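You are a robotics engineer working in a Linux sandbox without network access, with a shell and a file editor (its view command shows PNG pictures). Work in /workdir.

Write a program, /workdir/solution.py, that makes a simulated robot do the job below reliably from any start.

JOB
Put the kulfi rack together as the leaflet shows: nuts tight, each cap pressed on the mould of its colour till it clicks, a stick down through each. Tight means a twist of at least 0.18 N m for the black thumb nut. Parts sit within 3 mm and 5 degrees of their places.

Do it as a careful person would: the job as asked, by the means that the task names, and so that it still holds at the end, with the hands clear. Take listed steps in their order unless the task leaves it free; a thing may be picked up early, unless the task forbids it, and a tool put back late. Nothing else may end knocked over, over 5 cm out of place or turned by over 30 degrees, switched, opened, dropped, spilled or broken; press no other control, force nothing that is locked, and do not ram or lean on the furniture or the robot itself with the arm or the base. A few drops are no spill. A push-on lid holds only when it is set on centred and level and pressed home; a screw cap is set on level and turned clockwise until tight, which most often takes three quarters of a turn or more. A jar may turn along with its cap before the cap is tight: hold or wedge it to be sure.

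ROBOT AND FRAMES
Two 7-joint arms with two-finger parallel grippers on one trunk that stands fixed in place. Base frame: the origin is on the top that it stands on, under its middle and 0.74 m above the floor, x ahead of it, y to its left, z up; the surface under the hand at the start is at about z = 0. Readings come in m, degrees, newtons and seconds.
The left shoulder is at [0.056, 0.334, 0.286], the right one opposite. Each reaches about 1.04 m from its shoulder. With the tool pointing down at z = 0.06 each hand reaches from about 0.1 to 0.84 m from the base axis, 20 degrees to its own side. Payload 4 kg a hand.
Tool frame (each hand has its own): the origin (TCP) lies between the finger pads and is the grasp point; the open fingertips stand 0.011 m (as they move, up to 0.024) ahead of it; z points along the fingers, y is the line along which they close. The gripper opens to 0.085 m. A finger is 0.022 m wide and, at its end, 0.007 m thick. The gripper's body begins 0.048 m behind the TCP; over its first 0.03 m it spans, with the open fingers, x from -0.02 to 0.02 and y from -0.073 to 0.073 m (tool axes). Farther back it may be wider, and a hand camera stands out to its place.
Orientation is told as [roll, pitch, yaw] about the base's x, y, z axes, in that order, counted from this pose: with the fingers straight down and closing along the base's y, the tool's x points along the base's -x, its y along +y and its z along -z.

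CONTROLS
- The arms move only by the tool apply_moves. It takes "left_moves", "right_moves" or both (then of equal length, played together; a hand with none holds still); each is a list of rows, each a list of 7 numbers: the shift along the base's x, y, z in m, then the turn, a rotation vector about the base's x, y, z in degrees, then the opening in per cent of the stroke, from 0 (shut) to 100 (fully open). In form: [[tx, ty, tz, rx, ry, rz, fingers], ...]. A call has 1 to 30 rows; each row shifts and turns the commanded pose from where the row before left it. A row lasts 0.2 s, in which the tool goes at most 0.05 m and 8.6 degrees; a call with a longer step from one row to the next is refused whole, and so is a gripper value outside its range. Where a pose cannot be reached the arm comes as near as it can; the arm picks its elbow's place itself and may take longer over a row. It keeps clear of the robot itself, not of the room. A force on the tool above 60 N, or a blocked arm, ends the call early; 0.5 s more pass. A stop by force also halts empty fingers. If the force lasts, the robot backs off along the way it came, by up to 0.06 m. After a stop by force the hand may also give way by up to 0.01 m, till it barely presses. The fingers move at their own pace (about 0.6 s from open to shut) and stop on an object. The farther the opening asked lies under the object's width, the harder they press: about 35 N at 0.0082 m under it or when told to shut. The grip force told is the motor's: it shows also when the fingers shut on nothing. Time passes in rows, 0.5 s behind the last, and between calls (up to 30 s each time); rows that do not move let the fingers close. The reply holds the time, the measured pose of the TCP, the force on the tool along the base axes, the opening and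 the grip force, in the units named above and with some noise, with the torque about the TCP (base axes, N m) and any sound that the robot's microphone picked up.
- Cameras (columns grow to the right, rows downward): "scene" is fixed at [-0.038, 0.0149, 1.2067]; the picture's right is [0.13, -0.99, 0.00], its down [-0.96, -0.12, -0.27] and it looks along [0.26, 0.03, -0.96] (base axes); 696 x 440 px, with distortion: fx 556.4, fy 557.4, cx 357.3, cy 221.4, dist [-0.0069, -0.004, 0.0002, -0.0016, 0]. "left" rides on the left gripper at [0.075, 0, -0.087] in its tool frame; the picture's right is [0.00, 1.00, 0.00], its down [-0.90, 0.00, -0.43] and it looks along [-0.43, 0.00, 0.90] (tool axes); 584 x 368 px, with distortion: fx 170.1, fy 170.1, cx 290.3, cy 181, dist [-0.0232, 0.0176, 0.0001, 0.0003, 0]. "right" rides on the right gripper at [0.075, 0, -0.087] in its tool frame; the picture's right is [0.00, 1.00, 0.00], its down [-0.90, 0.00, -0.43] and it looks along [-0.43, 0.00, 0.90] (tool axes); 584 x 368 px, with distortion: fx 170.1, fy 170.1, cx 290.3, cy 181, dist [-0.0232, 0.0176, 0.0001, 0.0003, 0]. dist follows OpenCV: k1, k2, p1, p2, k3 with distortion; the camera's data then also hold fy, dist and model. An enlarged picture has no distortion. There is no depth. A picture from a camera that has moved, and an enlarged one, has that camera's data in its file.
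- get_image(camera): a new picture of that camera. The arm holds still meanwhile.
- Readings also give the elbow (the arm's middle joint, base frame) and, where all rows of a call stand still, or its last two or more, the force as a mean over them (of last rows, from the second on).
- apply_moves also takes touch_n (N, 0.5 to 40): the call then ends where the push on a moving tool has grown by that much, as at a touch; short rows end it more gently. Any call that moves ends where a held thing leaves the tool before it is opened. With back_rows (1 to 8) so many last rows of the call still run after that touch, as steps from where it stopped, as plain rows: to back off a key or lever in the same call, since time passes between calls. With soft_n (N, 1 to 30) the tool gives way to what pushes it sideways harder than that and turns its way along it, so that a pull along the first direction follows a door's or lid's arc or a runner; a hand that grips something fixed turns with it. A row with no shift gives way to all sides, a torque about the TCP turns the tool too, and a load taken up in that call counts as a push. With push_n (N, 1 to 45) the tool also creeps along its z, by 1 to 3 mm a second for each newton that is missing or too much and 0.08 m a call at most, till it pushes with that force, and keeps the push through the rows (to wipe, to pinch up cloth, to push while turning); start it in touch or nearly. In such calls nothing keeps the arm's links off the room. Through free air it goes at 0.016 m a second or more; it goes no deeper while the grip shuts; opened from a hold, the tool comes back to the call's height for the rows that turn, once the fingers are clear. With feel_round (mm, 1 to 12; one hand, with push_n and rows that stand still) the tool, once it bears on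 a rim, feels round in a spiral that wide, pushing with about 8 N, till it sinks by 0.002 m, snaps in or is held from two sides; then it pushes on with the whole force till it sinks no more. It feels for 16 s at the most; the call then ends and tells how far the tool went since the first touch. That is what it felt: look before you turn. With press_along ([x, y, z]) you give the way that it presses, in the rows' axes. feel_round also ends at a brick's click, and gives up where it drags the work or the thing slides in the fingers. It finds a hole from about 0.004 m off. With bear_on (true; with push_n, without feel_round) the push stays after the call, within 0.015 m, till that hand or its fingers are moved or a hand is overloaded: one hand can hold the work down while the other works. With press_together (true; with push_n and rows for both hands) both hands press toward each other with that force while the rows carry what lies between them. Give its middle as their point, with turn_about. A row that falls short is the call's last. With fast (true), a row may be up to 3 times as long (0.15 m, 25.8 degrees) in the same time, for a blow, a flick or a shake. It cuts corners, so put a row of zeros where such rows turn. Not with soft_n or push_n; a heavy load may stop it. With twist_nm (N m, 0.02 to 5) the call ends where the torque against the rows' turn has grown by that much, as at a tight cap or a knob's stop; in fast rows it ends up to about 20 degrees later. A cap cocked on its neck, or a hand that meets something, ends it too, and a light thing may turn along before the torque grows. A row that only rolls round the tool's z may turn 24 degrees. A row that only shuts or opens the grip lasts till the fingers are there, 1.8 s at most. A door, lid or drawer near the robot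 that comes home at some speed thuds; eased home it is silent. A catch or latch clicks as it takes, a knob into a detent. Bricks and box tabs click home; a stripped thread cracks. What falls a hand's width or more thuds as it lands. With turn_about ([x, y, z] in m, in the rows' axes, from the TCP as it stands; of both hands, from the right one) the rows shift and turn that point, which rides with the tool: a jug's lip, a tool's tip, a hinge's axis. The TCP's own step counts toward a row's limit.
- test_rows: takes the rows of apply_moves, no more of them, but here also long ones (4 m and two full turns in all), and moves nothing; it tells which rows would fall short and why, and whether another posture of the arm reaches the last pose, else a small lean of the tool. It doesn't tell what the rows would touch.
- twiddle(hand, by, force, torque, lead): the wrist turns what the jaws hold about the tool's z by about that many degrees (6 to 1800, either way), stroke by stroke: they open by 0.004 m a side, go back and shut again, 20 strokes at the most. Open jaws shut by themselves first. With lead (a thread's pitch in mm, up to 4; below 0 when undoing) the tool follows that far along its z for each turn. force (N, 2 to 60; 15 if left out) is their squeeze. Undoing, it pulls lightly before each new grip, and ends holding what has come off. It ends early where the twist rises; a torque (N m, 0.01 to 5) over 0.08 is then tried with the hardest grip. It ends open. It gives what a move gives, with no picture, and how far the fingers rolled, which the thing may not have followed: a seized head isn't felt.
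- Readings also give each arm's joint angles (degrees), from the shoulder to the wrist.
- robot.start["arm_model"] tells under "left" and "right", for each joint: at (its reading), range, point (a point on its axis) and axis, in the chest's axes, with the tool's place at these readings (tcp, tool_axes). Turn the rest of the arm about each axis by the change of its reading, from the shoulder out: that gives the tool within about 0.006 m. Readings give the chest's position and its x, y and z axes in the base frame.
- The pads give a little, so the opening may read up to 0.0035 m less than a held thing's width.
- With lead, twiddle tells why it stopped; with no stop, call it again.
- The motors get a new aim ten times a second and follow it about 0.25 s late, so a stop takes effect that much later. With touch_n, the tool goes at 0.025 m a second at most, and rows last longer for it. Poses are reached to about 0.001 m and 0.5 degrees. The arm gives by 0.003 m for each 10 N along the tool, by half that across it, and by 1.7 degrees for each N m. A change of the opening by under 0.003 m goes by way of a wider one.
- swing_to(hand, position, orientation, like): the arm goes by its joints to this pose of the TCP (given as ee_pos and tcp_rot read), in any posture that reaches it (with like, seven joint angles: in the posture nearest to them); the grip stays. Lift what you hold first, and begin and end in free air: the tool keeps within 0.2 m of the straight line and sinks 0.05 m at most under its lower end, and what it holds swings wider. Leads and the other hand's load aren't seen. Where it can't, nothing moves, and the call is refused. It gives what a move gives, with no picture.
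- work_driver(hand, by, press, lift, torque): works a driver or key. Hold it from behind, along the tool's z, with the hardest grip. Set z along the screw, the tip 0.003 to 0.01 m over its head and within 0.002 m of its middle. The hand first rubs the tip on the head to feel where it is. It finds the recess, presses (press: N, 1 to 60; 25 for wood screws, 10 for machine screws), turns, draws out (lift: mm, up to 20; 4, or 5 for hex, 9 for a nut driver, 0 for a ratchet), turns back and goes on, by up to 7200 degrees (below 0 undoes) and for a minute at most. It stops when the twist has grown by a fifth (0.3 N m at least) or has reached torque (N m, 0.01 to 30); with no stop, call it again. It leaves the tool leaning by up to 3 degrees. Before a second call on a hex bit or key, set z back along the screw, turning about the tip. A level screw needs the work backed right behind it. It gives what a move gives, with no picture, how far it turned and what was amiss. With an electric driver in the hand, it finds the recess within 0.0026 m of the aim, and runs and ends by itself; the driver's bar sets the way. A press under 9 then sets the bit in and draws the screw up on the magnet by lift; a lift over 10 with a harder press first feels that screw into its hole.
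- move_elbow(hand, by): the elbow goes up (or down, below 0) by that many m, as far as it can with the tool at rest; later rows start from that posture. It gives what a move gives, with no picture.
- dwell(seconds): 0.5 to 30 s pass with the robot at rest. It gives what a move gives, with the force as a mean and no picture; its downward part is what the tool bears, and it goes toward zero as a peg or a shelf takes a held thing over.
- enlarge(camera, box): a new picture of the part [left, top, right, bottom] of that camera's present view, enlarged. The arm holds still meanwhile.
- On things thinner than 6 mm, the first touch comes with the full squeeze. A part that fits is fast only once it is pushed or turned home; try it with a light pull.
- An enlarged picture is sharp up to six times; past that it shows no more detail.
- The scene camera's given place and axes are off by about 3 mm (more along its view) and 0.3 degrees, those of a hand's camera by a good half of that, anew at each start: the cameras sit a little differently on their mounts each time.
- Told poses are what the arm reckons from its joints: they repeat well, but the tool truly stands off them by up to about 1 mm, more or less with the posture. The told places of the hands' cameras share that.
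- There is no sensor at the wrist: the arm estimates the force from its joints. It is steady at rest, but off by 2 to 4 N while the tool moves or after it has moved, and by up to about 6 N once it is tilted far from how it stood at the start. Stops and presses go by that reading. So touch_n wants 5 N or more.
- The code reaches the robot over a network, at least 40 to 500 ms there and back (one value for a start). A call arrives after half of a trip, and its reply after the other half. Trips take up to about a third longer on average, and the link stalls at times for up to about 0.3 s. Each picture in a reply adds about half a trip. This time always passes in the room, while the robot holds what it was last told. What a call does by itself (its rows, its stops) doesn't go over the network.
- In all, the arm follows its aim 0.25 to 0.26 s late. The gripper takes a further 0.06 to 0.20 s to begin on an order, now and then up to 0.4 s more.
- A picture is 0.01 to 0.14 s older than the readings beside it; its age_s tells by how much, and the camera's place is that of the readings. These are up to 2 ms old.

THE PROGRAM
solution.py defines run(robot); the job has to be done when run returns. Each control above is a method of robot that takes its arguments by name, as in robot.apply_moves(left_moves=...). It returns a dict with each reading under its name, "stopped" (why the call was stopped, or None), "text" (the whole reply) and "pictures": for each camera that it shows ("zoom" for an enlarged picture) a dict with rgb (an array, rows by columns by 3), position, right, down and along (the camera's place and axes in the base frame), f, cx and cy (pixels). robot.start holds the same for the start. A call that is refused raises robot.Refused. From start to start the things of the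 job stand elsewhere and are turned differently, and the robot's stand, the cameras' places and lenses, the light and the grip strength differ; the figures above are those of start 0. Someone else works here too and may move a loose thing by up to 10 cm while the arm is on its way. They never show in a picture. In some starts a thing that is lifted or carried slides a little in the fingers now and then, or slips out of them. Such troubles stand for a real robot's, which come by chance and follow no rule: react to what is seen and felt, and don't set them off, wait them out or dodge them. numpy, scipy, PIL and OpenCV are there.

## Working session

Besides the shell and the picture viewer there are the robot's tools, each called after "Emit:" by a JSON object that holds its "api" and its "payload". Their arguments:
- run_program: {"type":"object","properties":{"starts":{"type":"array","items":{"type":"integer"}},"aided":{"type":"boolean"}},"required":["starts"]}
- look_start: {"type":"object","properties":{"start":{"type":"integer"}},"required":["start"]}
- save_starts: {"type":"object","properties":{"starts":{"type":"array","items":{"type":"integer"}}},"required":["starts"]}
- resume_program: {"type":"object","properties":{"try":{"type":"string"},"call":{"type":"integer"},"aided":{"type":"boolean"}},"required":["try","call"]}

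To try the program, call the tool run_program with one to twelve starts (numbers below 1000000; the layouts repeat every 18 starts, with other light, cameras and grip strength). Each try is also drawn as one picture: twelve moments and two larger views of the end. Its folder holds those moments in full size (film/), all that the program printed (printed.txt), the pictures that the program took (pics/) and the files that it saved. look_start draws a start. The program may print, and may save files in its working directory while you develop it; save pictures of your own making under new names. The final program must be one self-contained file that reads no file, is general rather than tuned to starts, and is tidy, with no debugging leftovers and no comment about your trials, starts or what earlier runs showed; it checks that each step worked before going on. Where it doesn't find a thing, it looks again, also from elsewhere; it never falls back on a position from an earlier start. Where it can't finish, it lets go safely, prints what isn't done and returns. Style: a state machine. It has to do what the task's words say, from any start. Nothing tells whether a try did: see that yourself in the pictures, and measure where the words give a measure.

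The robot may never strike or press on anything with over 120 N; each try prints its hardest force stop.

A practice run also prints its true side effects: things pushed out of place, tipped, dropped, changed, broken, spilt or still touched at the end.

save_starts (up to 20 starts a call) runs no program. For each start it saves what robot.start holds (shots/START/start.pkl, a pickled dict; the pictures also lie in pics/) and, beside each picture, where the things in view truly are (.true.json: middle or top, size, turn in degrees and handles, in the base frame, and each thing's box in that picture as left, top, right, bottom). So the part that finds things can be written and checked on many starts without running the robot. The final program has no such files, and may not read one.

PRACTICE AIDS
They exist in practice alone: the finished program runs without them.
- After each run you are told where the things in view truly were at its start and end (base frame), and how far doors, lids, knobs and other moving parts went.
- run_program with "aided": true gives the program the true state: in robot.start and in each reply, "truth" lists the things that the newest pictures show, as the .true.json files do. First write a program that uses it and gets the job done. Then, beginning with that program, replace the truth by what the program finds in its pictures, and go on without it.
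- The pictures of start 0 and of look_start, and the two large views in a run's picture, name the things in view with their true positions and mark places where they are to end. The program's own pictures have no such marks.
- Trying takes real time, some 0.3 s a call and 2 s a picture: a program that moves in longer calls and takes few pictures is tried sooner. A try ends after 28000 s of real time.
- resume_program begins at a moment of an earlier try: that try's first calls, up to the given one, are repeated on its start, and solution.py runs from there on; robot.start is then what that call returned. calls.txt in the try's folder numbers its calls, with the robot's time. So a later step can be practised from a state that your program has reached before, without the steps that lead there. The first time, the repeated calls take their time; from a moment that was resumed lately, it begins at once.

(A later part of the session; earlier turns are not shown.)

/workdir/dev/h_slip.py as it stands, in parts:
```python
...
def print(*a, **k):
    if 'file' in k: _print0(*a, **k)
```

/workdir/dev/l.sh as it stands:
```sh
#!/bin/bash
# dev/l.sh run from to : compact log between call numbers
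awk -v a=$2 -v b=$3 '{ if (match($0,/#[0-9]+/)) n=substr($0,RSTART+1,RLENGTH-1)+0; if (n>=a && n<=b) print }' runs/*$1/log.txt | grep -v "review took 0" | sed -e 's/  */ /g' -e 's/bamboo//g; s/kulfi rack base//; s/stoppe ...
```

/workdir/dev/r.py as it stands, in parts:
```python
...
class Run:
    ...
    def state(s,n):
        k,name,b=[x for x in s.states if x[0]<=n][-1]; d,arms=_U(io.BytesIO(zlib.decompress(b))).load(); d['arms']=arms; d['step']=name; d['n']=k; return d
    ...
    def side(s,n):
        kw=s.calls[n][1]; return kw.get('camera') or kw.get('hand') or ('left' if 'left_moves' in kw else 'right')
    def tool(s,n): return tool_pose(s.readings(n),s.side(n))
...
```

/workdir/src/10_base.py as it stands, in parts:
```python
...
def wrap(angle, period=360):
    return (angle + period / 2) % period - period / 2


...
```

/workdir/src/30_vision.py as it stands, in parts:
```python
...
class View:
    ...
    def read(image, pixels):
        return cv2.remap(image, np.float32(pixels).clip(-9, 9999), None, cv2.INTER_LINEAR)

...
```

Emit:
{"api": "run_program", "payload": {"starts": [60,61,62,63,64,65,66,67,68,69,70,71]}}

```text
start 60: the program ran to its end; ended at 1307 s after 669 calls; force stops 0; side effects: none; picture: runs/037_start60/film.png
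truly, at the start (base frame, m): kulfi rack base middle [0.276, -0.076, 0.031], turned -87.0 degrees; holed guide middle [0.173, -0.391, 0.022], turned -93.0 degrees; pink kulfi mould middle [-0.002, 0.185, 0.035], turned -106.0 degrees; bamboo stick middle [0.252, -0.284, 0.069], turned -93.0 degrees; green kulfi mould middle [0.218, 0.113, 0.039], turned 86.0 degrees; bamboo stick middle [0.25, -0.324, 0.069], turned -93.0 degrees; orange kulfi mould middle [0.216, 0.293, 0.039], turned 155.0 degrees; bamboo stick middle [0.252, -0.365, 0.069], turned -93.0 degrees; blue kulfi mould middle [0.178, -0.136, 0.035], turned -99.0 degrees; bamboo stick middle [0.247, -0.404, 0.069], turned -93.0 degrees; black thumb nut middle [0.314, -0.387, 0.013], turned -62.0 degrees; black thumb nut middle [0.299, -0.323, 0.013], turned -80.0 degrees; pink mould cap middle [0.292, 0.453, 0.012], turned 61.0 degrees; green mould cap middle [0.368, 0.238, 0.012], turned -88.0 degrees; orange mould cap middle [0.092, 0.075, 0.012], turned -13.0 degrees; blue mould cap middle [0.185, 0.209, 0.016], turned 37.0 degrees
truly, at the end (base frame, m): kulfi rack base middle [0.276, -0.077, 0.031], turned -88.0 degrees; holed guide middle [0.276, -0.077, 0.051], turned 92.0 degrees; pink kulfi mould middle [0.273, 0.009, 0.043], turned -119.0 degrees; bamboo stick middle [0.273, 0.009, 0.077], turned -90.0 degrees; green kulfi mould middle [0.275, -0.049, 0.043], turned 87.0 degrees; bamboo stick middle [0.276, -0.049, 0.077], turned -97.0 degrees; orange kulfi mould middle [0.277, -0.107, 0.043], turned 146.0 degrees; bamboo stick middle [0.277, -0.106, 0.077], turned -63.0 degrees; bamboo stick middle [0.279, -0.165, 0.077], turned -64.0 degrees; black thumb nut middle [0.282, -0.202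, 0.062], turned 89.0 degrees; black thumb nut middle [0.271, 0.047, 0.062], turned -157.0 degrees; pink mould cap middle [0.273, 0.009, 0.082], turned -18.0 degrees; green mould cap middle [0.275, -0.049, 0.082], turned -117.0 degrees; orange mould cap middle [0.277, -0.106, 0.082], turned -51.0 degrees; blue mould cap middle [0.28, -0.165, 0.082], turned -2.0 degrees; folded yellow t-shirt middle [0.084, -0.809, 0.03], turned -89.0 degrees
[390s #167] reach: the second nut is not where it was expected
[970s #469] carry: the right arm was stopped: stopped in row 6 (right hand): the held thing left the tool; the commanded pose is now the measured one
The kulfi rack is put together.
t 1307.0 calls 669 cpu 137

start 61: the program ran to its end; ended at 1199 s after 591 calls; force stops 0; side effects: none; picture: runs/037_start61/film.png
truly, at the start (base frame, m): kulfi rack base middle [0.374, -0.128, 0.031], turned -75.0 degrees; holed guide middle [0.275, -0.45, 0.022], turned -90.0 degrees; pink kulfi mould middle [0.281, 0.121, 0.039], turned 9.0 degrees; bamboo stick middle [0.349, -0.34, 0.069], turned -90.0 degrees; green kulfi mould middle [0.11, 0.146, 0.035], turned 27.0 degrees; bamboo stick middle [0.349, -0.38, 0.069], turned -90.0 degrees; orange kulfi mould middle [0.415, 0.288, 0.039], turned 141.0 degrees; bamboo stick middle [0.353, -0.42, 0.069], turned -90.0 degrees; blue kulfi mould middle [0.248, -0.016, 0.035], turned -42.0 degrees; bamboo stick middle [0.349, -0.459, 0.069], turned -90.0 degrees; black thumb nut middle [0.194, -0.361, 0.009], turned -173.0 degrees; black thumb nut middle [0.556, -0.464, 0.009], turned 118.0 degrees; pink mould cap middle [0.292, 0.22, 0.016], turned -90.0 degrees; green mould cap middle [0.417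, 0.398, 0.012], turned -105.0 degrees; orange mould cap middle [0.292, 0.29, 0.016], turned -90.0 degrees; blue mould cap middle [0.215, 0.345, 0.012], turned -29.0 degrees
truly, at the end (base frame, m): kulfi rack base middle [0.371, -0.124, 0.031], turned -76.0 degrees; holed guide middle [0.372, -0.124, 0.051], turned -75.0 degrees; pink kulfi mould middle [0.35, -0.04, 0.043], turned 0.0 degrees; bamboo stick middle [0.35, -0.04, 0.077], turned -98.0 degrees; green kulfi mould middle [0.364, -0.096, 0.043], turned 21.0 degrees; bamboo stick middle [0.364, -0.096, 0.077], turned -11.0 degrees; orange kulfi mould middle [0.379, -0.152, 0.043], turned 96.0 degrees; bamboo stick middle [0.379, -0.152, 0.077], turned -111.0 degrees; blue kulfi mould middle [0.393, -0.208, 0.043], turned -45.0 degrees; bamboo stick middle [0.394, -0.208, 0.077], turned -53.0 degrees; black thumb nut middle [0.34, -0.003, 0.062], turned -168.0 degrees; black thumb nut middle [0.402, -0.245, 0.062], turned 65.0 degrees; pink mould cap middle [0.35, -0.04, 0.082], turned -104.0 degrees; green mould cap middle [0.364, -0.096, 0.082], turned -91.0 degrees; orange mould cap middle [0.379, -0.152, 0.082], turned -127.0 degrees; blue mould cap middle [0.393, -0.208, 0.082], turned -74.0 degrees
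[577s #241] carry: the pink mould is not in the fingers
[845s #385] reach: the green cap is not where it was expected
The kulfi rack is put together.
t 1198.7 calls 591 cpu 125

start 62: the program ran to its end; ended at 925 s after 520 calls; force stops 0; side effects: none; picture: runs/037_start62/film.png
truly, at the start (base frame, m): kulfi rack base middle [0.359, -0.12, 0.031], turned -91.0 degrees; holed guide middle [0.272, -0.46, 0.022], turned -87.0 degrees; pink kulfi mould middle [0.456, 0.274, 0.035], turned 119.0 degrees; bamboo stick middle [0.341, -0.346, 0.069], turned -87.0 degrees; green kulfi mould middle [0.413, 0.086, 0.039], turned 31.0 degrees; bamboo stick middle [0.345, -0.386, 0.069], turned -87.0 degrees; orange kulfi mould middle [0.241, -0.107, 0.035], turned 67.0 degrees; bamboo stick middle [0.348, -0.427, 0.069], turned -87.0 degrees; blue kulfi mould middle [0.47, 0.19, 0.035], turned -15.0 degrees; bamboo stick middle [0.35, -0.467, 0.069], turned -87.0 degrees; black thumb nut middle [0.572, -0.523, 0.009], turned -95.0 degrees; black thumb nut middle [0.422, -0.522, 0.013], turned -154.0 degrees; pink mould cap middle [0.292, 0.22, 0.016], turned -90.0 degrees; green mould cap middle [0.295, 0.129, 0.016], turned 113.0 degrees; orange mould cap middle [0.196, 0.38, 0.012], turned 169.0 degrees; blue mould cap middle [0.107, 0.216, 0.012], turned 38.0 degrees
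truly, at the end (base frame, m): kulfi rack base middle [0.358, -0.121, 0.031], turned -92.0 degrees; holed guide middle [0.359, -0.121, 0.051], turned -92.0 degrees; pink kulfi mould middle [0.361, -0.034, 0.043], turned 74.0 degrees; bamboo stick middle [0.361, -0.034, 0.077], turned -101.0 degrees; green kulfi mould middle [0.359, -0.093, 0.043], turned 13.0 degrees; bamboo stick middle [0.359, -0.093, 0.077], turned -93.0 degrees; orange kulfi mould middle [0.358, -0.15, 0.043], turned 73.0 degrees; bamboo stick middle [0.358, -0.149, 0.077], turned -19.0 degrees; blue kulfi mould middle [0.356, -0.208, 0.043], turned -41.0 degrees; bamboo stick middle [0.357, -0.208, 0.077], turned -47.0 degrees; black thumb nut middle [0.354, -0.246, 0.062], turned -18.0 degrees; black thumb nut middle [0.362, 0.004, 0.062], turned -35.0 degrees; pink mould cap middle [0.361, -0.034, 0.082], turned -101.0 degrees; green mould cap middle [0.359, -0.093, 0.082], turned 106.0 degrees; orange mould cap middle [0.358, -0.15, 0.082], turned 137.0 degrees; blue mould cap middle [0.356, -0.208, 0.082], turned 62.0 degrees
The kulfi rack is put together.
t 925.1 calls 520 cpu 72

start 63: the program ran to its end; ended at 869 s after 547 calls; force stops 0; side effects: none; picture: runs/037_start63/film.png
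truly, at the start (base frame, m): kulfi rack base middle [0.35, -0.041, 0.031], turned -89.0 degrees; holed guide middle [0.275, -0.35, 0.022], turned -90.0 degrees; bamboo stick middle [0.349, -0.24, 0.069], turned -90.0 degrees; green kulfi mould middle [0.168, 0.411, 0.035], turned 17.0 degrees; bamboo stick middle [0.349, -0.28, 0.069], turned -90.0 degrees; orange kulfi mould middle [0.163, 0.172, 0.035], turned -33.0 degrees; bamboo stick middle [0.353, -0.321, 0.069], turned -90.0 degrees; blue kulfi mould middle [0.419, 0.339, 0.039], turned -108.0 degrees; bamboo stick middle [0.349, -0.36, 0.069], turned -90.0 degrees; black thumb nut middle [0.489, -0.353, 0.009], turned -132.0 degrees; black thumb nut middle [0.421, -0.251, 0.013], turned -7.0 degrees; pink mould cap middle [0.238, 0.067, 0.012], turned 48.0 degrees; green mould cap middle [0.124, 0.247, 0.012], turned -89.0 degrees; orange mould cap middle [0.277, 0.186, 0.016], turned -173.0 degrees; blue mould cap middle [0.197, -0.076, 0.012], turned 46.0 degrees; leaflet middle [0.596, -0.094, 0.133], turned -93.0 degrees
truly, at the end (base frame, m): kulfi rack base middle [0.35, -0.047, 0.031], turned -90.0 degrees; holed guide middle [0.351, -0.047, 0.051], turned -90.0 degrees; pink kulfi mould middle [0.35, 0.04, 0.043], turned -101.0 degrees; bamboo stick middle [0.35, 0.04, 0.077], turned -86.0 degrees; bamboo stick middle [0.351, -0.019, 0.077], turned -97.0 degrees; bamboo stick middle [0.35, -0.076, 0.077], turned -97.0 degrees; blue kulfi mould middle [0.352, -0.134, 0.043], turned -155.0 degrees; bamboo stick middle [0.352, -0.133, 0.077], turned -51.0 degrees; black thumb nut middle [0.351, -0.172, 0.062], turned -29.0 degrees; black thumb nut middle [0.35, 0.078, 0.062], turned 80.0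 degrees; pink mould cap middle [0.35, 0.04, 0.082], turned 35.0 degrees; green mould cap middle [0.351, -0.018, 0.082], turned 22.0 degrees; orange mould cap middle [0.351, -0.076, 0.082], turned 165.0 degrees; blue mould cap middle [0.352, -0.134, 0.082], turned 33.0 degrees; folded yellow t-shirt middle [0.184, -0.759, 0.03], turned -89.0 degrees; folded yellow t-shirt middle [0.187, -0.755, 0.01], turned -91.0 degrees
The kulfi rack is put together.
t 868.9 calls 547 cpu 105

start 64: the program ran to its end; ended at 907 s after 562 calls; force stops 0; side effects: none; picture: runs/037_start64/film.png
truly, at the start (base frame, m): kulfi rack base middle [0.394, -0.136, 0.031], turned -96.0 degrees; holed guide middle [0.275, -0.45, 0.022], turned -90.0 degrees; pink kulfi mould middle [0.222, -0.039, 0.035], turned -38.0 degrees; bamboo stick middle [0.349, -0.339, 0.069], turned -90.0 degrees; green kulfi mould middle [0.386, 0.058, 0.039], turned -134.0 degrees; bamboo stick middle [0.349, -0.38, 0.069], turned -90.0 degrees; orange kulfi mould middle [0.459, 0.314, 0.035], turned -7.0 degrees; bamboo stick middle [0.35, -0.42, 0.069], turned -90.0 degrees; blue kulfi mould middle [0.491, 0.197, 0.035], turned -163.0 degrees; bamboo stick middle [0.349, -0.46, 0.069], turned -90.0 degrees; black thumb nut middle [0.396, -0.415, 0.013], turned -137.0 degrees; black thumb nut middle [0.505, -0.434, 0.009], turned 176.0 degrees; pink mould cap middle [0.317, 0.152, 0.016], turned 107.0 degrees; green mould cap middle [0.25, -0.229, 0.012], turned 85.0 degrees; orange mould cap middle [0.077, 0.101, 0.012], turned -42.0 degrees; blue mould cap middle [0.156, 0.299, 0.012], turned -154.0 degrees
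truly, at the end (base frame, m): kulfi rack base middle [0.391, -0.137, 0.031], turned -97.0 degrees; holed guide middle [0.391, -0.136, 0.051], turned -96.0 degrees; pink kulfi mould middle [0.401, -0.049, 0.043], turned -38.0 degrees; bamboo stick middle [0.402, -0.049, 0.077], turned -102.0 degrees; green kulfi mould middle [0.395, -0.108, 0.043], turned -134.0 degrees; bamboo stick middle [0.395, -0.107, 0.077], turned -98.0 degrees; orange kulfi mould middle [0.389, -0.165, 0.043], turned -58.0 degrees; bamboo stick middle [0.389, -0.165, 0.077], turned -111.0 degrees; blue kulfi mould middle [0.382, -0.223, 0.043], turned 162.0 degrees; bamboo stick middle [0.382, -0.222, 0.077], turned -61.0 degrees; black thumb nut middle [0.406, -0.012, 0.062], turned -40.0 degrees; black thumb nut middle [0.377, -0.261, 0.062], turned -115.0 degrees; pink mould cap middle [0.401, -0.05, 0.082], turned 101.0 degrees; green mould cap middle [0.395, -0.108, 0.082], turned 90.0 degrees; orange mould cap middle [0.389, -0.165, 0.082], turned -128.0 degrees; blue mould cap middle [0.382, -0.223, 0.082], turned -92.0 degrees
[312s #152] reach: the second nut is not where it was expected
The kulfi rack is put together.
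t 906.9 calls 562 cpu 95

start 65: the program ran to its end; ended at 1312 s after 644 calls; force stops 0; side effects: none; picture: runs/037_start65/film.png
truly, at the start (base frame, m): kulfi rack base middle [0.284, -0.136, 0.031], turned -93.0 degrees; holed guide middle [0.182, -0.453, 0.022], turned -89.0 degrees; pink kulfi mould middle [0.104, -0.115, 0.035], turned -114.0 degrees; bamboo stick middle [0.255, -0.342, 0.069], turned -89.0 degrees; green kulfi mould middle [0.358, 0.167, 0.035], turned -5.0 degrees; bamboo stick middle [0.255, -0.382, 0.069], turned -89.0 degrees; orange kulfi mould middle [0.04, 0.143, 0.035], turned -122.0 degrees; bamboo stick middle [0.259, -0.423, 0.069], turned -89.0 degrees; blue kulfi mould middle [0.382, 0.311, 0.035], turned -135.0 degrees; bamboo stick middle [0.256, -0.462, 0.069], turned -89.0 degrees; black thumb nut middle [0.304, -0.368, 0.013], turned 112.0 degrees; black thumb nut middle [0.031, -0.402, 0.009], turned -169.0 degrees; pink mould cap middle [0.183, 0.182, 0.016], turned 92.0 degrees; orange mould cap middle [0.192, 0.29, 0.016], turned -90.0 degrees; blue mould cap middle [0.216, 0.103, 0.016], turned 31.0 degrees; leaflet middle [0.482, -0.134, 0.133], turned -87.0 degrees
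truly, at the end (base frame, m): kulfi rack base middle [0.285, -0.137, 0.031], turned -94.0 degrees; holed guide middle [0.285, -0.137, 0.051], turned 87.0 degrees; pink kulfi mould middle [0.29, -0.049, 0.043], turned -111.0 degrees; bamboo stick middle [0.29, -0.049, 0.077], turned -81.0 degrees; green kulfi mould middle [0.286, -0.107, 0.043], turned -34.0 degrees; bamboo stick middle [0.287, -0.107, 0.077], turned -89.0 degrees; bamboo stick middle [0.282, -0.166, 0.077], turned -103.0 degrees; blue kulfi mould middle [0.279, -0.223, 0.043], turned 167.0 degrees; bamboo stick middle [0.279, -0.223, 0.077], turned -47.0 degrees; black thumb nut middle [0.293, -0.012, 0.062], turned -142.0 degrees; black thumb nut middle [0.276, -0.262, 0.062], turned 26.0 degrees; pink mould cap middle [0.29, -0.049, 0.082], turned 86.0 degrees; green mould cap middle [0.286, -0.107, 0.082], turned -34.0 degrees; orange mould cap middle [0.282, -0.166, 0.082], turned -128.0 degrees; blue mould cap middle [0.279, -0.223, 0.082], turned 0.0 degrees; folded yellow t-shirt middle [0.083, -0.859, 0.03], turned -89.0 degrees
The kulfi rack is put together.
t 1311.4 calls 644 cpu 167

start 66: the program ran to its end; ended at 981 s after 551 calls; force stops 0; side effects: none; picture: runs/037_start66/film.png
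truly, at the start (base frame, m): kulfi rack base middle [0.354, -0.027, 0.031], turned -91.0 degrees; holed guide middle [0.284, -0.347, 0.022], turned -92.0 degrees; pink kulfi mould middle [0.103, 0.219, 0.035], turned 70.0 degrees; bamboo stick middle [0.363, -0.24, 0.069], turned -92.0 degrees; green kulfi mould middle [0.364, 0.514, 0.035], turned 15.0 degrees; bamboo stick middle [0.361, -0.28, 0.069], turned -92.0 degrees; orange kulfi mould middle [0.278, 0.32, 0.039], turned 176.0 degrees; bamboo stick middle [0.36, -0.32, 0.069], turned -92.0 degrees; blue kulfi mould middle [0.265, 0.102, 0.035], turned -6.0 degrees; bamboo stick middle [0.358, -0.36, 0.069], turned -92.0 degrees; black thumb nut middle [0.272, -0.148, 0.009], turned -59.0 degrees; black thumb nut middle [0.2, -0.393, 0.009], turned -13.0 degrees; pink mould cap middle [0.304, 0.245, 0.016], turned -8.0 degrees; green mould cap middle [0.508, 0.238, 0.012], turned -62.0 degrees; orange mould cap middle [0.592, 0.387, 0.012], turned -23.0 degrees; blue mould cap middle [0.186, 0.266, 0.012], turned 166.0 degrees
truly, at the end (base frame, m): kulfi rack base middle [0.351, -0.029, 0.031], turned -92.0 degrees; holed guide middle [0.351, -0.029, 0.051], turned -91.0 degrees; pink kulfi mould middle [0.353, 0.058, 0.043], turned 151.0 degrees; bamboo stick middle [0.354, 0.058, 0.077], turned -95.0 degrees; green kulfi mould middle [0.352, -0.001, 0.043], turned -75.0 degrees; bamboo stick middle [0.351, -0.001, 0.077], turned -97.0 degrees; orange kulfi mould middle [0.35, -0.058, 0.043], turned 152.0 degrees; bamboo stick middle [0.351, -0.058, 0.077], turned -90.0 degrees; blue kulfi mould middle [0.35, -0.116, 0.043], turned -6.0 degrees; bamboo stick middle [0.349, -0.116, 0.077], turned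 -61.0 degrees; black thumb nut middle [0.355, 0.096, 0.062], turned -36.0 degrees; black thumb nut middle [0.347, -0.154, 0.062], turned -11.0 degrees; pink mould cap middle [0.353, 0.058, 0.082], turned -32.0 degrees; green mould cap middle [0.352, -0.001, 0.082], turned -104.0 degrees; orange mould cap middle [0.35, -0.058, 0.082], turned -35.0 degrees; blue mould cap middle [0.35, -0.116, 0.082], turned 141.0 degrees
The kulfi rack is put together.
t 980.7 calls 551 cpu 83

start 67: the program ran to its end; ended at 1016 s after 537 calls; force stops 0; side effects: none; picture: runs/037_start67/film.png
truly, at the start (base frame, m): kulfi rack base middle [0.359, -0.13, 0.031], turned -90.0 degrees; holed guide middle [0.275, -0.45, 0.022], turned -90.0 degrees; pink kulfi mould middle [0.264, -0.075, 0.035], turned 131.0 degrees; bamboo stick middle [0.349, -0.34, 0.069], turned -90.0 degrees; green kulfi mould middle [0.551, 0.289, 0.035], turned -100.0 degrees; bamboo stick middle [0.349, -0.38, 0.069], turned -90.0 degrees; orange kulfi mould middle [0.419, 0.061, 0.039], turned 25.0 degrees; bamboo stick middle [0.35, -0.42, 0.069], turned -90.0 degrees; blue kulfi mould middle [0.309, 0.278, 0.039], turned -47.0 degrees; bamboo stick middle [0.349, -0.46, 0.069], turned -90.0 degrees; black thumb nut middle [0.272, -0.252, 0.009], turned 100.0 degrees; black thumb nut middle [0.457, -0.669, 0.009], turned 34.0 degrees; pink mould cap middle [0.12, 0.128, 0.012], turned -88.0 degrees; green mould cap middle [0.211, 0.006, 0.012], turned 12.0 degrees; orange mould cap middle [0.297, 0.101, 0.016], turned -10.0 degrees; blue mould cap middle [0.188, 0.361, 0.012], turned 50.0 degrees
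truly, at the end (base frame, m): kulfi rack base middle [0.358, -0.126, 0.031], turned -91.0 degrees; holed guide middle [0.358, -0.126, 0.051], turned -91.0 degrees; pink kulfi mould middle [0.359, -0.039, 0.043], turned 138.0 degrees; bamboo stick middle [0.36, -0.038, 0.077], turned -101.0 degrees; green kulfi mould middle [0.359, -0.097, 0.043], turned -143.0 degrees; bamboo stick middle [0.359, -0.097, 0.077], turned -106.0 degrees; orange kulfi mould middle [0.358, -0.156, 0.043], turned 22.0 degrees; bamboo stick middle [0.358, -0.156, 0.077], turned -102.0 degrees; blue kulfi mould middle [0.356, -0.213, 0.043], turned -54.0 degrees; bamboo stick middle [0.357, -0.213, 0.077], turned -66.0 degrees; black thumb nut middle [0.36, -0.001, 0.062], turned 120.0 degrees; black thumb nut middle [0.356, -0.251, 0.062], turned 120.0 degrees; pink mould cap middle [0.359, -0.039, 0.082], turned -105.0 degrees; green mould cap middle [0.359, -0.097, 0.082], turned -9.0 degrees; orange mould cap middle [0.358, -0.156, 0.082], turned -34.0 degrees; blue mould cap middle [0.356, -0.213, 0.082], turned -10.0 degrees
[153s #64] reach: the first nut is not where it was expected
The kulfi rack is put together.
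t 1016.1 calls 537 cpu 91

start 68: the program ran to its end; ended at 1034 s after 567 calls; force stops 0; side effects: none; picture: runs/037_start68/film.png
truly, at the start (base frame, m): kulfi rack base middle [0.398, -0.144, 0.031], turned -89.0 degrees; holed guide middle [0.275, -0.45, 0.022], turned -90.0 degrees; pink kulfi mould middle [0.296, 0.168, 0.039], turned 140.0 degrees; bamboo stick middle [0.349, -0.34, 0.069], turned -90.0 degrees; green kulfi mould middle [0.397, 0.387, 0.035], turned 164.0 degrees; bamboo stick middle [0.349, -0.38, 0.069], turned -90.0 degrees; orange kulfi mould middle [0.141, 0.214, 0.035], turned 112.0 degrees; bamboo stick middle [0.35, -0.42, 0.069], turned -90.0 degrees; blue kulfi mould middle [0.378, 0.151, 0.039], turned -74.0 degrees; bamboo stick middle [0.349, -0.46, 0.069], turned -90.0 degrees; black thumb nut middle [0.499, -0.493, 0.009], turned 158.0 degrees; black thumb nut middle [0.483, -0.383, 0.009], turned -75.0 degrees; pink mould cap middle [0.285, -0.092, 0.012], turned -122.0 degrees; green mould cap middle [0.167, -0.239, 0.012], turned -127.0 degrees; orange mould cap middle [0.098, 0.117, 0.012], turned -144.0 degrees; blue mould cap middle [0.272, 0.393, 0.012], turned -104.0 degrees
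truly, at the end (base frame, m): kulfi rack base middle [0.397, -0.146, 0.031], turned -90.0 degrees; holed guide middle [0.396, -0.146, 0.051], turned -89.0 degrees; pink kulfi mould middle [0.395, -0.059, 0.043], turned 129.0 degrees; bamboo stick middle [0.396, -0.059, 0.077], turned -103.0 degrees; green kulfi mould middle [0.396, -0.118, 0.043], turned 106.0 degrees; bamboo stick middle [0.396, -0.118, 0.077], turned -103.0 degrees; orange kulfi mould middle [0.396, -0.175, 0.043], turned 106.0 degrees; bamboo stick middle [0.396, -0.175, 0.077], turned -113.0 degrees; blue kulfi mould middle [0.397, -0.233, 0.043], turned -75.0 degrees; bamboo stick middle [0.397, -0.233, 0.077], turned -55.0 degrees; black thumb nut middle [0.398, -0.271, 0.062], turned -135.0 degrees; black thumb nut middle [0.396, -0.021, 0.062], turned 16.0 degrees; pink mould cap middle [0.395, -0.059, 0.082], turned -119.0 degrees; green mould cap middle [0.396, -0.118, 0.082], turned -111.0 degrees; orange mould cap middle [0.396, -0.175, 0.082], turned 175.0 degrees; blue mould cap middle [0.397, -0.233, 0.082], turned -157.0 degrees
The kulfi rack is put together.
t 1033.9 calls 567 cpu 85

start 69: the program ran to its end; ended at 936 s after 546 calls; force stops 0; side effects: none; picture: runs/037_start69/film.png
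truly, at the start (base frame, m): kulfi rack base middle [0.334, -0.085, 0.031], turned -99.0 degrees; holed guide middle [0.238, -0.404, 0.022], turned -92.0 degrees; pink kulfi mould middle [0.243, 0.247, 0.039], turned -29.0 degrees; bamboo stick middle [0.316, -0.297, 0.069], turned -92.0 degrees; green kulfi mould middle [0.303, 0.45, 0.035], turned -132.0 degrees; bamboo stick middle [0.314, -0.337, 0.069], turned -92.0 degrees; orange kulfi mould middle [0.447, 0.238, 0.035], turned 175.0 degrees; bamboo stick middle [0.316, -0.378, 0.069], turned -92.0 degrees; blue kulfi mould middle [0.37, 0.319, 0.039], turned -15.0 degrees; bamboo stick middle [0.311, -0.417, 0.069], turned -92.0 degrees; black thumb nut middle [0.444, -0.401, 0.009], turned -157.0 degrees; black thumb nut middle [0.138, -0.364, 0.009], turned -19.0 degrees; pink mould cap middle [0.071, 0.235, 0.012], turned -47.0 degrees; green mould cap middle [0.088, -0.183, 0.012], turned -38.0 degrees; orange mould cap middle [0.153, 0.39, 0.012], turned -171.0 degrees; blue mould cap middle [0.184, 0.044, 0.012], turned 25.0 degrees
truly, at the end (base frame, m): kulfi rack base middle [0.331, -0.088, 0.031], turned -100.0 degrees; holed guide middle [0.332, -0.089, 0.051], turned 80.0 degrees; pink kulfi mould middle [0.347, -0.002, 0.043], turned -52.0 degrees; bamboo stick middle [0.347, -0.003, 0.077], turned -92.0 degrees; green kulfi mould middle [0.337, -0.061, 0.043], turned 140.0 degrees; bamboo stick middle [0.337, -0.061, 0.077], turned -91.0 degrees; orange kulfi mould middle [0.326, -0.117, 0.043], turned 122.0 degrees; bamboo stick middle [0.326, -0.117, 0.077], turned -90.0 degrees; blue kulfi mould middle [0.318, -0.174, 0.043], turned -75.0 degrees; bamboo stick middle [0.317, -0.174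, 0.077], turned -48.0 degrees; black thumb nut middle [0.353, 0.035, 0.062], turned -60.0 degrees; black thumb nut middle [0.31, -0.211, 0.062], turned -27.0 degrees; pink mould cap middle [0.347, -0.002, 0.082], turned -35.0 degrees; green mould cap middle [0.337, -0.061, 0.082], turned -41.0 degrees; orange mould cap middle [0.326, -0.117, 0.082], turned -156.0 degrees; blue mould cap middle [0.318, -0.174, 0.082], turned 4.0 degrees
The kulfi rack is put together.
t 936.1 calls 546 cpu 87

start 70: the program ran to its end; ended at 1119 s after 575 calls; force stops 0; side effects: none; picture: runs/037_start70/film.png
truly, at the start (base frame, m): kulfi rack base middle [0.306, -0.111, 0.031], turned -129.0 degrees; holed guide middle [0.275, -0.44, 0.022], turned -89.0 degrees; pink kulfi mould middle [0.417, 0.084, 0.039], turned 144.0 degrees; bamboo stick middle [0.347, -0.328, 0.069], turned -89.0 degrees; green kulfi mould middle [0.226, 0.341, 0.035], turned -23.0 degrees; bamboo stick middle [0.347, -0.368, 0.069], turned -89.0 degrees; orange kulfi mould middle [0.507, 0.287, 0.035], turned 164.0 degrees; bamboo stick middle [0.352, -0.409, 0.069], turned -89.0 degrees; blue kulfi mould middle [0.349, 0.306, 0.039], turned -118.0 degrees; bamboo stick middle [0.349, -0.448, 0.069], turned -89.0 degrees; black thumb nut middle [0.144, -0.307, 0.009], turned -55.0 degrees; black thumb nut middle [0.463, -0.658, 0.009], turned 123.0 degrees; pink mould cap middle [0.501, 0.178, 0.012], turned 43.0 degrees; green mould cap middle [0.285, 0.128, 0.016], turned -81.0 degrees; orange mould cap middle [0.187, 0.087, 0.012], turned 131.0 degrees; blue mould cap middle [0.392, 0.393, 0.012], turned -162.0 degrees
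truly, at the end (base frame, m): kulfi rack base middle [0.305, -0.11, 0.031], turned -130.0 degrees; holed guide middle [0.306, -0.11, 0.051], turned 50.0 degrees; pink kulfi mould middle [0.362, -0.043, 0.043], turned 146.0 degrees; bamboo stick middle [0.362, -0.043, 0.077], turned -98.0 degrees; green kulfi mould middle [0.324, -0.088, 0.043], turned -44.0 degrees; bamboo stick middle [0.325, -0.088, 0.077], turned -102.0 degrees; orange kulfi mould middle [0.288, -0.133, 0.043], turned 169.0 degrees; bamboo stick middle [0.287, -0.132, 0.077], turned -104.0 degrees; blue kulfi mould middle [0.25, -0.177, 0.043], turned 161.0 degrees; bamboo stick middle [0.25, -0.177, 0.077], turned -48.0 degrees; black thumb nut middle [0.385, -0.014, 0.062], turned -150.0 degrees; black thumb nut middle [0.226, -0.207, 0.062], turned -117.0 degrees; pink mould cap middle [0.362, -0.043, 0.082], turned 25.0 degrees; green mould cap middle [0.324, -0.088, 0.082], turned -95.0 degrees; orange mould cap middle [0.288, -0.133, 0.082], turned 106.0 degrees; blue mould cap middle [0.25, -0.177, 0.082], turned 141.0 degrees
The kulfi rack is put together.
t 1119.3 calls 575 cpu 82

start 71: the program ran to its end; ended at 1020 s after 526 calls; force stops 0; side effects: none; picture: runs/037_start71/film.png
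truly, at the start (base frame, m): kulfi rack base middle [0.265, -0.175, 0.031], turned 121.0 degrees; holed guide middle [0.225, -0.5, 0.022], turned -90.0 degrees; pink kulfi mould middle [0.456, 0.094, 0.035], turned 5.0 degrees; bamboo stick middle [0.299, -0.389, 0.069], turned -90.0 degrees; green kulfi mould middle [0.231, 0.246, 0.039], turned -89.0 degrees; bamboo stick middle [0.299, -0.43, 0.069], turned -90.0 degrees; orange kulfi mould middle [0.132, 0.136, 0.035], turned -88.0 degrees; bamboo stick middle [0.302, -0.47, 0.069], turned -90.0 degrees; blue kulfi mould middle [0.324, 0.229, 0.039], turned 71.0 degrees; bamboo stick middle [0.299, -0.51, 0.069], turned -90.0 degrees; black thumb nut middle [0.44, -0.519, 0.009], turned -8.0 degrees; black thumb nut middle [0.357, -0.462, 0.013], turned 72.0 degrees; pink mould cap middle [0.042, 0.214, 0.012], turned 12.0 degrees; green mould cap middle [0.266, 0.02, 0.016], turned 18.0 degrees; orange mould cap middle [0.448, 0.174, 0.012], turned -114.0 degrees; blue mould cap middle [0.294, 0.145, 0.016], turned -117.0 degrees
truly, at the end (base frame, m): kulfi rack base middle [0.266, -0.179, 0.031], turned 120.0 degrees; holed guide middle [0.265, -0.18, 0.051], turned -60.0 degrees; pink kulfi mould middle [0.221, -0.105, 0.043], turned -14.0 degrees; bamboo stick middle [0.221, -0.105, 0.077], turned -84.0 degrees; green kulfi mould middle [0.251, -0.155, 0.043], turned -80.0 degrees; bamboo stick middle [0.251, -0.155, 0.077], turned -4.0 degrees; orange kulfi mould middle [0.279, -0.205, 0.043], turned -81.0 degrees; bamboo stick middle [0.279, -0.205, 0.077], turned -107.0 degrees; blue kulfi mould middle [0.309, -0.255, 0.043], turned 33.0 degrees; bamboo stick middle [0.31, -0.255, 0.077],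 turned -39.0 degrees; black thumb nut middle [0.329, -0.286, 0.062], turned 43.0 degrees; black thumb nut middle [0.202, -0.071, 0.062], turned -149.0 degrees; pink mould cap middle [0.221, -0.105, 0.082], turned 95.0 degrees; green mould cap middle [0.251, -0.155, 0.082], turned 20.0 degrees; orange mould cap middle [0.279, -0.205, 0.082], turned -165.0 degrees; blue mould cap middle [0.309, -0.255, 0.082], turned -141.0 degrees
The kulfi rack is put together.
t 1020.3 calls 526 cpu 70
```

```bash
cd /workdir && cat > dev/t39.py <<'E'
exec(open('/workdir/dev/r.py').read())
for d in sorted(glob.glob('/workdir/runs/'+sys.argv[1])):
    try: R=Run(os.path.basename(d)); R.state(50)
    except Exception: continue
    out=[]
    for (k,name,_),(k2,_,_) in zip(R.states,R.states[1:]):
        if name!='tighten' or len(out)>1: continue
        s=''; base=None
        for n in range(k+1,k2+1):
            nm,kw,r=R.calls[n]; h=R.side(n)
            if 'twist_nm' in kw:
                s+=f" {wrap(R.tool(n-1).yaw-R.tool(n).yaw):.0f}{'*' if r['stopped'] else ''}:{r[h+'_ft_torque'][2]-R.calls[k2][2][h+'_ft_torque'][2]:.2f}"; g=r[h+'_gripper_force']
        out.append(f'g{g:.0f}'+s)
    print(os.path.basename(d)[9:],' | '.join(out))
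E
python dev/t39.py '03[457]*'
```

```text
36 
37 
38 
39 g30 8*:-0.22 9*:0.24 14*:-0.16 11:0.31 | g30 2*:-0.03 5*:0.17 7*:0.11 3*:-0.02
40 g25 29*:-0.19 11:0.23 1*:-0.01 12:0.16 | g24 24*:0.21 12:0.35 24*:-0.12 11:0.17
41 
42 g21 18*:-0.13 11:0.20 13*:-0.25 11:0.21 | g20 34*:0.17 12:0.38 2*:0.22 11:0.25
43 
44 g26 8*:-0.22 8*:0.06 12*:-0.12 2*:-0.01 | g26 2*:-0.04 11:0.22 3*:-0.16 11:0.27
45 g32 4*:-0.12 11:0.55 14*:-0.10 11:0.54 | g32 30*:-0.17 11*:0.13 7*:-0.02 12:0.08
46 
47 g26 2*:-0.05 12:0.00 28*:-0.06 12:0.26 | g26 23*:-0.17 11:0.43 1*:0.00 12:0.39
48 g22 4*:-0.01 11:0.09 60:0.02 18*:0.02 12:0.00 10*:0.01 12:0.13 | g22 20*:0.02 12:0.07 23*:-0.16 12:0.28
49 g27 24*:-0.09 12:0.32 2*:0.08 12:0.24 | g26 5*:-0.06 12:0.20 5*:0.00 12:0.21
50 g36 3*:-0.27 7*:-0.03 6*:-0.24 4*:0.00 | g34 1*:-0.25 8*:-0.19 6*:-0.16 11:0.30
51 g20 10*:-0.19 12:0.09 12*:-0.20 12:0.18 | g18 2*:-0.08 12:0.23 6*:0.02 12:0.25
52 g22 1*:-0.20 11:0.30 3*:0.25 12:0.31 | g23 18*:-0.27 9*:-0.10 23*:-0.09 11:0.07
53 g40 1*:-0.26 4*:-0.32 10*:-0.19 2*:-0.26 | g39 6*:0.00 4*:-0.11 3*:-0.16 11*:0.08
54 g23 25*:0.03 12:0.20 5*:-0.07 11:0.06 | g24 12*:0.25 12:0.38 14*:0.09 12:0.22
55 g24 22*:-0.11 12:0.09 21*:-0.09 12:-0.06 | g24 32*:0.24 12:0.25 1*:0.12 12:0.28
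56 g34 3*:-0.32 4*:-0.23 4*:-0.41 5*:-0.10 | g33 10*:-0.11 10*:0.08 4*:-0.28 11:0.30
57 g41 2*:-0.14 5*:-0.14 2*:-0.25 3*:-0.18 | g41 2*:-0.19 2*:-0.15 4*:-0.37 3*:-0.10
58 g25 1*:-0.15 12:0.24 5*:-0.20 12:0.20 | g24 2*:0.00 12:0.20 16*:-0.01 11*:0.08
59 g42 1*:-0.38 4*:-0.39 2*:-0.42 2*:-0.34 | g41 2*:-0.13 7*:-0.06 9*:-0.08 2*:-0.33
60 g21 7*:0.00 12:0.13 10*:0.06 12:0.20 | g21 21*:0.12 11:0.40 2*:0.05 12:0.26
61 g30 2*:-0.22 11:0.23 2*:-0.06 11:0.11 | g30 3*:-0.24 6*:-0.08 7*:-0.16 6*:-0.15
62 g26 3*:-0.25 11:0.05 3*:-0.45 12:0.07 | g27 2*:-0.29 6*:-0.28 7*:-0.27 5*:-0.22
63 g38 2*:-0.21 7*:-0.17 9*:-0.28 5*:-0.16 | g39 2*:-0.10 5*:-0.14 6*:-0.40 6*:-0.04
64 g20 2*:-0.14 12:-0.08 3*:-0.13 12:0.20 | g22 1*:-0.08 12:0.25 60:0.11 3*:0.11 11:0.24 3*:-0.17 12:0.31
65 g22 15*:-0.10 11:0.22 17*:-0.15 4*:0.09 | g23 16*:-0.04 11:0.44 2*:0.16 12:0.13
66 g26 59*:-0.05 12:0.08 0*:-0.15 12:0.00 | g24 12*:-0.21 11:0.17 6*:-0.08 11:0.22
67 g26 11*:-0.27 11:0.31 16*:-0.26 11:0.16 | g26 5*:-0.42 11:0.30 10*:0.00 4*:-0.05
68 g31 4*:-0.02 11:0.23 0*:0.01 12:0.24 | g30 11*:-0.06 11:0.43 20*:-0.26 4*:0.16
69 g25 10*:-0.22 8*:-0.07 16*:-0.17 11:0.10 | g25 2*:-0.13 11:0.05 1*:-0.11 12:0.21
70 g22 13*:0.05 12:0.18 8*:-0.14 12:0.08 | g24 20*:0.17 12:0.23 21*:-0.11 11:0.19
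71 g37 2*:-0.20 7*:0.00 4*:-0.20 5*:-0.02 | g37 2*:-0.09 12:0.17 1*:0.03 11:0.13
```

View /workdir/runs/037_start60/film.png

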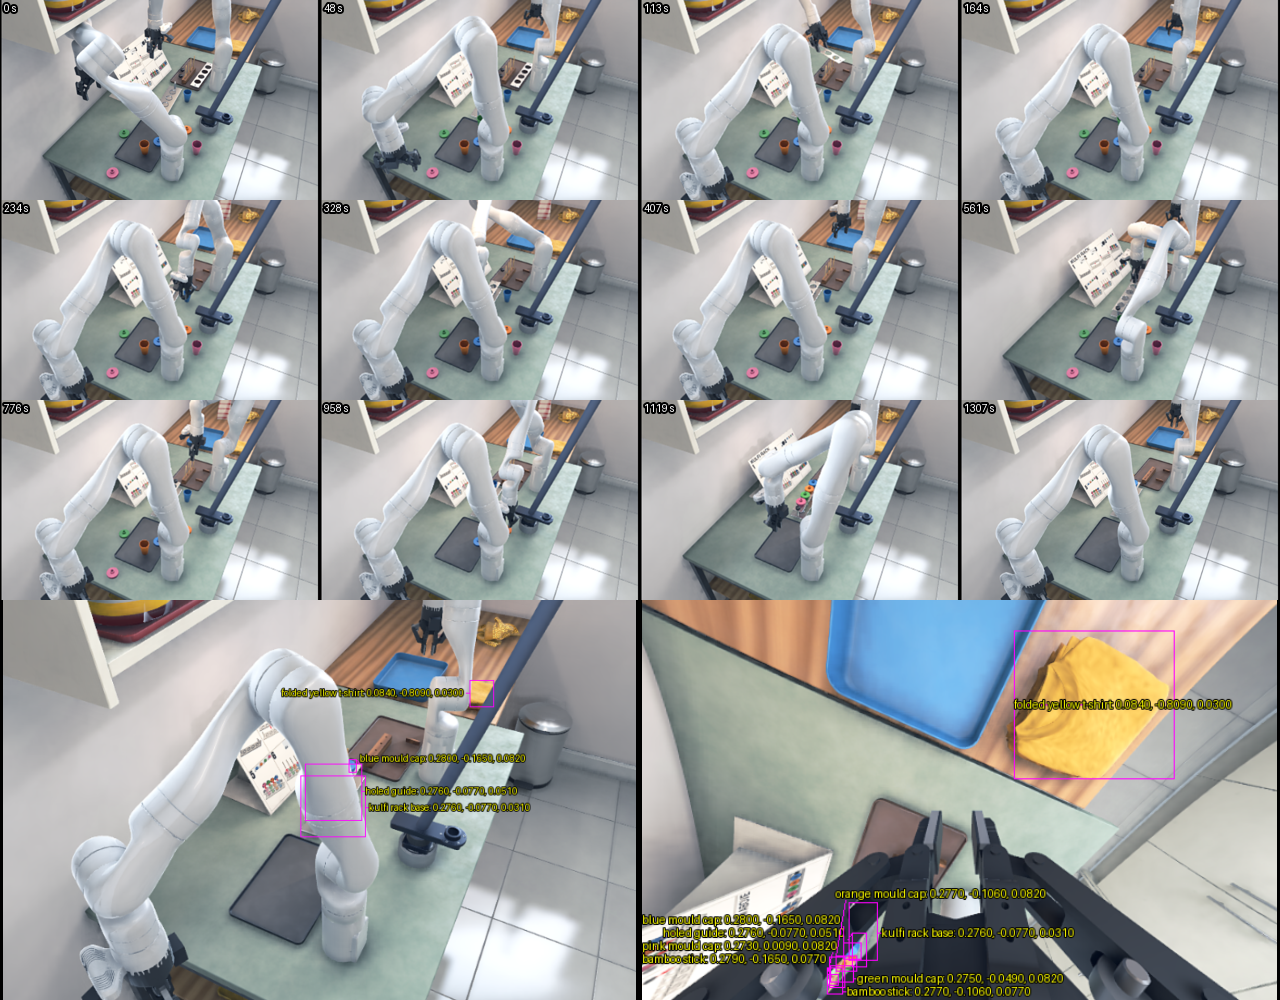

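```bash
cd /workdir; cat dev/h_twist.py; dev/l.sh 035_start51 84 135 150 | grep -v fit; dev/l.sh 035_start59 120 150 150 | grep -E "TIGHTEN|twist"
```

```text
def run(robot):
    global REC
    REC = Rec(robot); REC.start = dict(REC.start, pictures={s: dict(f=170.1, cx=290.3, cy=181., rgb=np.zeros((368, 584, 3))) for s in SIDES})
    job = Job(REC); a = job.arms['right']; L = job.link
    def nut():
        T = L.call('get_image', camera='right')['truth']; T = T['things'] if isinstance(T, dict) else T
        return [(t['centre'], t['yaw'], t.get('tilt')) for t in T if 'nut' in t['name'] and t['centre'][2] > .05]
    a.opening = .0175
    print(nut(), a.pose.p)
    z0 = a.pose.p[2]
    for k in range(6):
        a.play([a.row([0,0,0,0,0,-7.5])] * 4, push_n=5, turn_about=[0.0005, 0, -.02])
        z = a.pose.p[2]; n0 = nut()
        a.play([a.row([0,0,.002,0,0,0])] * 2)
        print(30 * (k + 1), round(z, 4), n0, round(a.pose.p[2], 4), nut(), a.reading('contact_force'), L.heard)
        a.lower(z0 - .001, .0015)
 #88  {'touch_n': 7} -> [354.7 38.1 90.9] yaw -53.3 tilt 179.8 F [0.4, -0.6, 3.1] w 0.0255 g 18.0 q3 -29.1  stop STOP
[155s #88] SCREW first nut
 #89  {'push_n': 5, 'turn_about': [-0.0031568897682730523, 0.0004003659282760044, -0.03136281125489416]} -> [351.7 38.7 90.3] yaw -173.2 tilt 179.1 F 
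 #92  {'twist_nm': 0.46} -> [350.8 39. 90.5] yaw 96.6 tilt 179.3 F [0.0, 2.3, 1.1] w 0.0252 g 6.4 q3 63.6  stop 
 #95  {'twist_nm': 0.46} -> [352.3 39. 88.9] yaw 97.0 tilt 179.6 F [-1.4, -0.6, 1.8] w 0.0252 g 6.9 q3 61.6  stop 
 #98  {'twist_nm': 0.46} -> [350.1 37.8 88.6] yaw 96.2 tilt 179.7 F [0.3, -3.3, 1.7] w 0.0252 g 6.7 q3 61.9  stop 
 #101  {'twist_nm': 0.46} -> [351.3 39.1 88.8] yaw 97.4 tilt 179.7 F [1.2, 1.3, 0.5] w 0.0252 g 6.8 q3 63.0  stop 
 #104  {'twist_nm': 0.46} -> [351.6 38.6 87.3] yaw 96.8 tilt 179.8 F [0.9, 1.6, -1.5] w 0.0252 g 6.7 q3 61.3  stop 
 #107  {'twist_nm': 0.46} -> [351.5 38.7 87.7] yaw 96.4 tilt 179.8 F [-0.8, -1.5, 0.6] w 0.0252 g 7.0 q3 63.1  stop 
 #110  {'twist_nm': 0.46} -> [351. 38.5 86.3] yaw 97.2 tilt 179.9 F [0.9, -0.6, 1.8] w 0.0252 g 6.7 q3 60.9  stop 
 #113  {'twist_nm': 0.46} -> [350.7 38.4 85.1] yaw 96.9 tilt 179.3 F [-0.2, 0.0, 1.7] w 0.0252 g 6.5 q3 61.3  stop 
 #116  {'twist_nm': 0.46} -> [351.1 38.5 86.5] yaw 96.5 tilt 179.4 F [-1.4, -4.2, 0.7] w 0.0252 g 6.9 q3 60.9  stop 
 #119  {'twist_nm': 0.46} -> [351.8 38.3 86.7] yaw 97.1 tilt 179.5 F [0.0, -2.6, 3.6] w 0.0252 g 7.1 q3 64.0  stop 
 #122  {'twist_nm': 0.46} -> [351. 38.2 86.6] yaw 96.5 tilt 179.7 F [-1.8, -2.2, 3.6] w 0.0255 g 7.9 q3 62.2  stop 
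[253s #122] TIGHTEN first nut
 #125  {'twist_nm': 0.23} -> [350.8 38.4 85.5] yaw -63.1 tilt 179.9 F [0.8, 0.7, 1.4] w 0.0252 g 17.2 q3 -55.3  stop STOP
 #126  {'twist_nm': 0.46} -> [350.8 38.6 85.4] yaw -74.7 tilt 179.7 F [0.4, -0.4, 1.4] w 0.026 g 18.4 q3 -52.4  stop 
 #129  {'twist_nm': 0.23} -> [350.7 38.6 85.5] yaw -66.0 tilt 179.8 F [-0.4, 0.7, 2.8] w 0.0252 g 19.4 q3 -64.2  stop STOP
 #130  {'twist_nm': 0.46} -> [350.9 38.1 85.4] yaw -77.7 tilt 179.6 F [0.5, -0.9, 1.4] w 0.026 g 19.5 q3 -61.6  stop 
[267s #131] RELEASE first nut
 #134 move_elbow -> [350.7 38.5 144.9] yaw -53.4 tilt 179.7 F [0.1, 0.3, 0.4] w 0.0421 g 0.0 q3 -16.7  stop 
[272s #134] VERIFY first nut
 #120  {'twist_nm': 0.46} -> [439. 80.3 88. ] yaw 4.7 tilt 179.7 F [-0.8, 1.5, 0.7] w 0.0252 g 12.8 q3 -66.3  stop 
 #123  {'twist_nm': 0.46} -> [438.9 81.3 87.5] yaw 5.2 tilt 179.9 F [-0.4, 2.0, 1.3] w 0.0252 g 12.8 q3 -66.5  stop 
 #126  {'twist_nm': 0.46} -> [439. 80.4 87.7] yaw 4.6 tilt 179.6 F [1.8, 1.4, 1.3] w 0.0252 g 12.2 q3 -66.5  stop 
 #129  {'twist_nm': 0.46} -> [437.9 80.2 87.4] yaw 5.1 tilt 179.8 F [5.0, -0.7, -1.0] w 0.0252 g 12.9 q3 -66.8  stop 
 #132  {'twist_nm': 0.46} -> [437.9 79.5 85.6] yaw 4.4 tilt 179.4 F [-4.8, 0.2, 1.0] w 0.0252 g 13.1 q3 -67.8  stop 
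 #135  {'twist_nm': 0.46} -> [438.9 80.2 85.9] yaw 5.0 tilt 179.5 F [0.4, 0.5, 0.8] w 0.0252 g 13.0 q3 -67.3  stop 
 #138  {'twist_nm': 0.46} -> [438.4 80.4 85.5] yaw 4.6 tilt 179.5 F [-1.9, 1.1, 0.7] w 0.0252 g 12.7 q3 -67.3  stop 
 #141  {'twist_nm': 0.46} -> [438.8 81.7 86.6] yaw 5.4 tilt 179.5 F [-2.3, 2.4, 1.8] w 0.0256 g 17.7 q3 -67.3  stop 
 #144  {'twist_nm': 0.46} -> [439.3 78.6 87.6] yaw 5.0 tilt 179.8 F [1.2, -2.2, 1.6] w 0.0252 g 17.4 q3 -67.5  stop 
[347s #144] TIGHTEN first nut
 #147  {'twist_nm': 0.23} -> [438.2 79.1 86.5] yaw -146.5 tilt 179.8 F [-1.3, -0.8, -0.5] w 0.0252 g 41.6 q3 75.6  stop STOP
 #148  {'twist_nm': 0.46} -> [438.2 79.1 86.5] yaw -150.5 tilt 179.8 F [1.2, 0.8, -0.7] w 0.0252 g 41.6 q3 75.2  stop STOP
```

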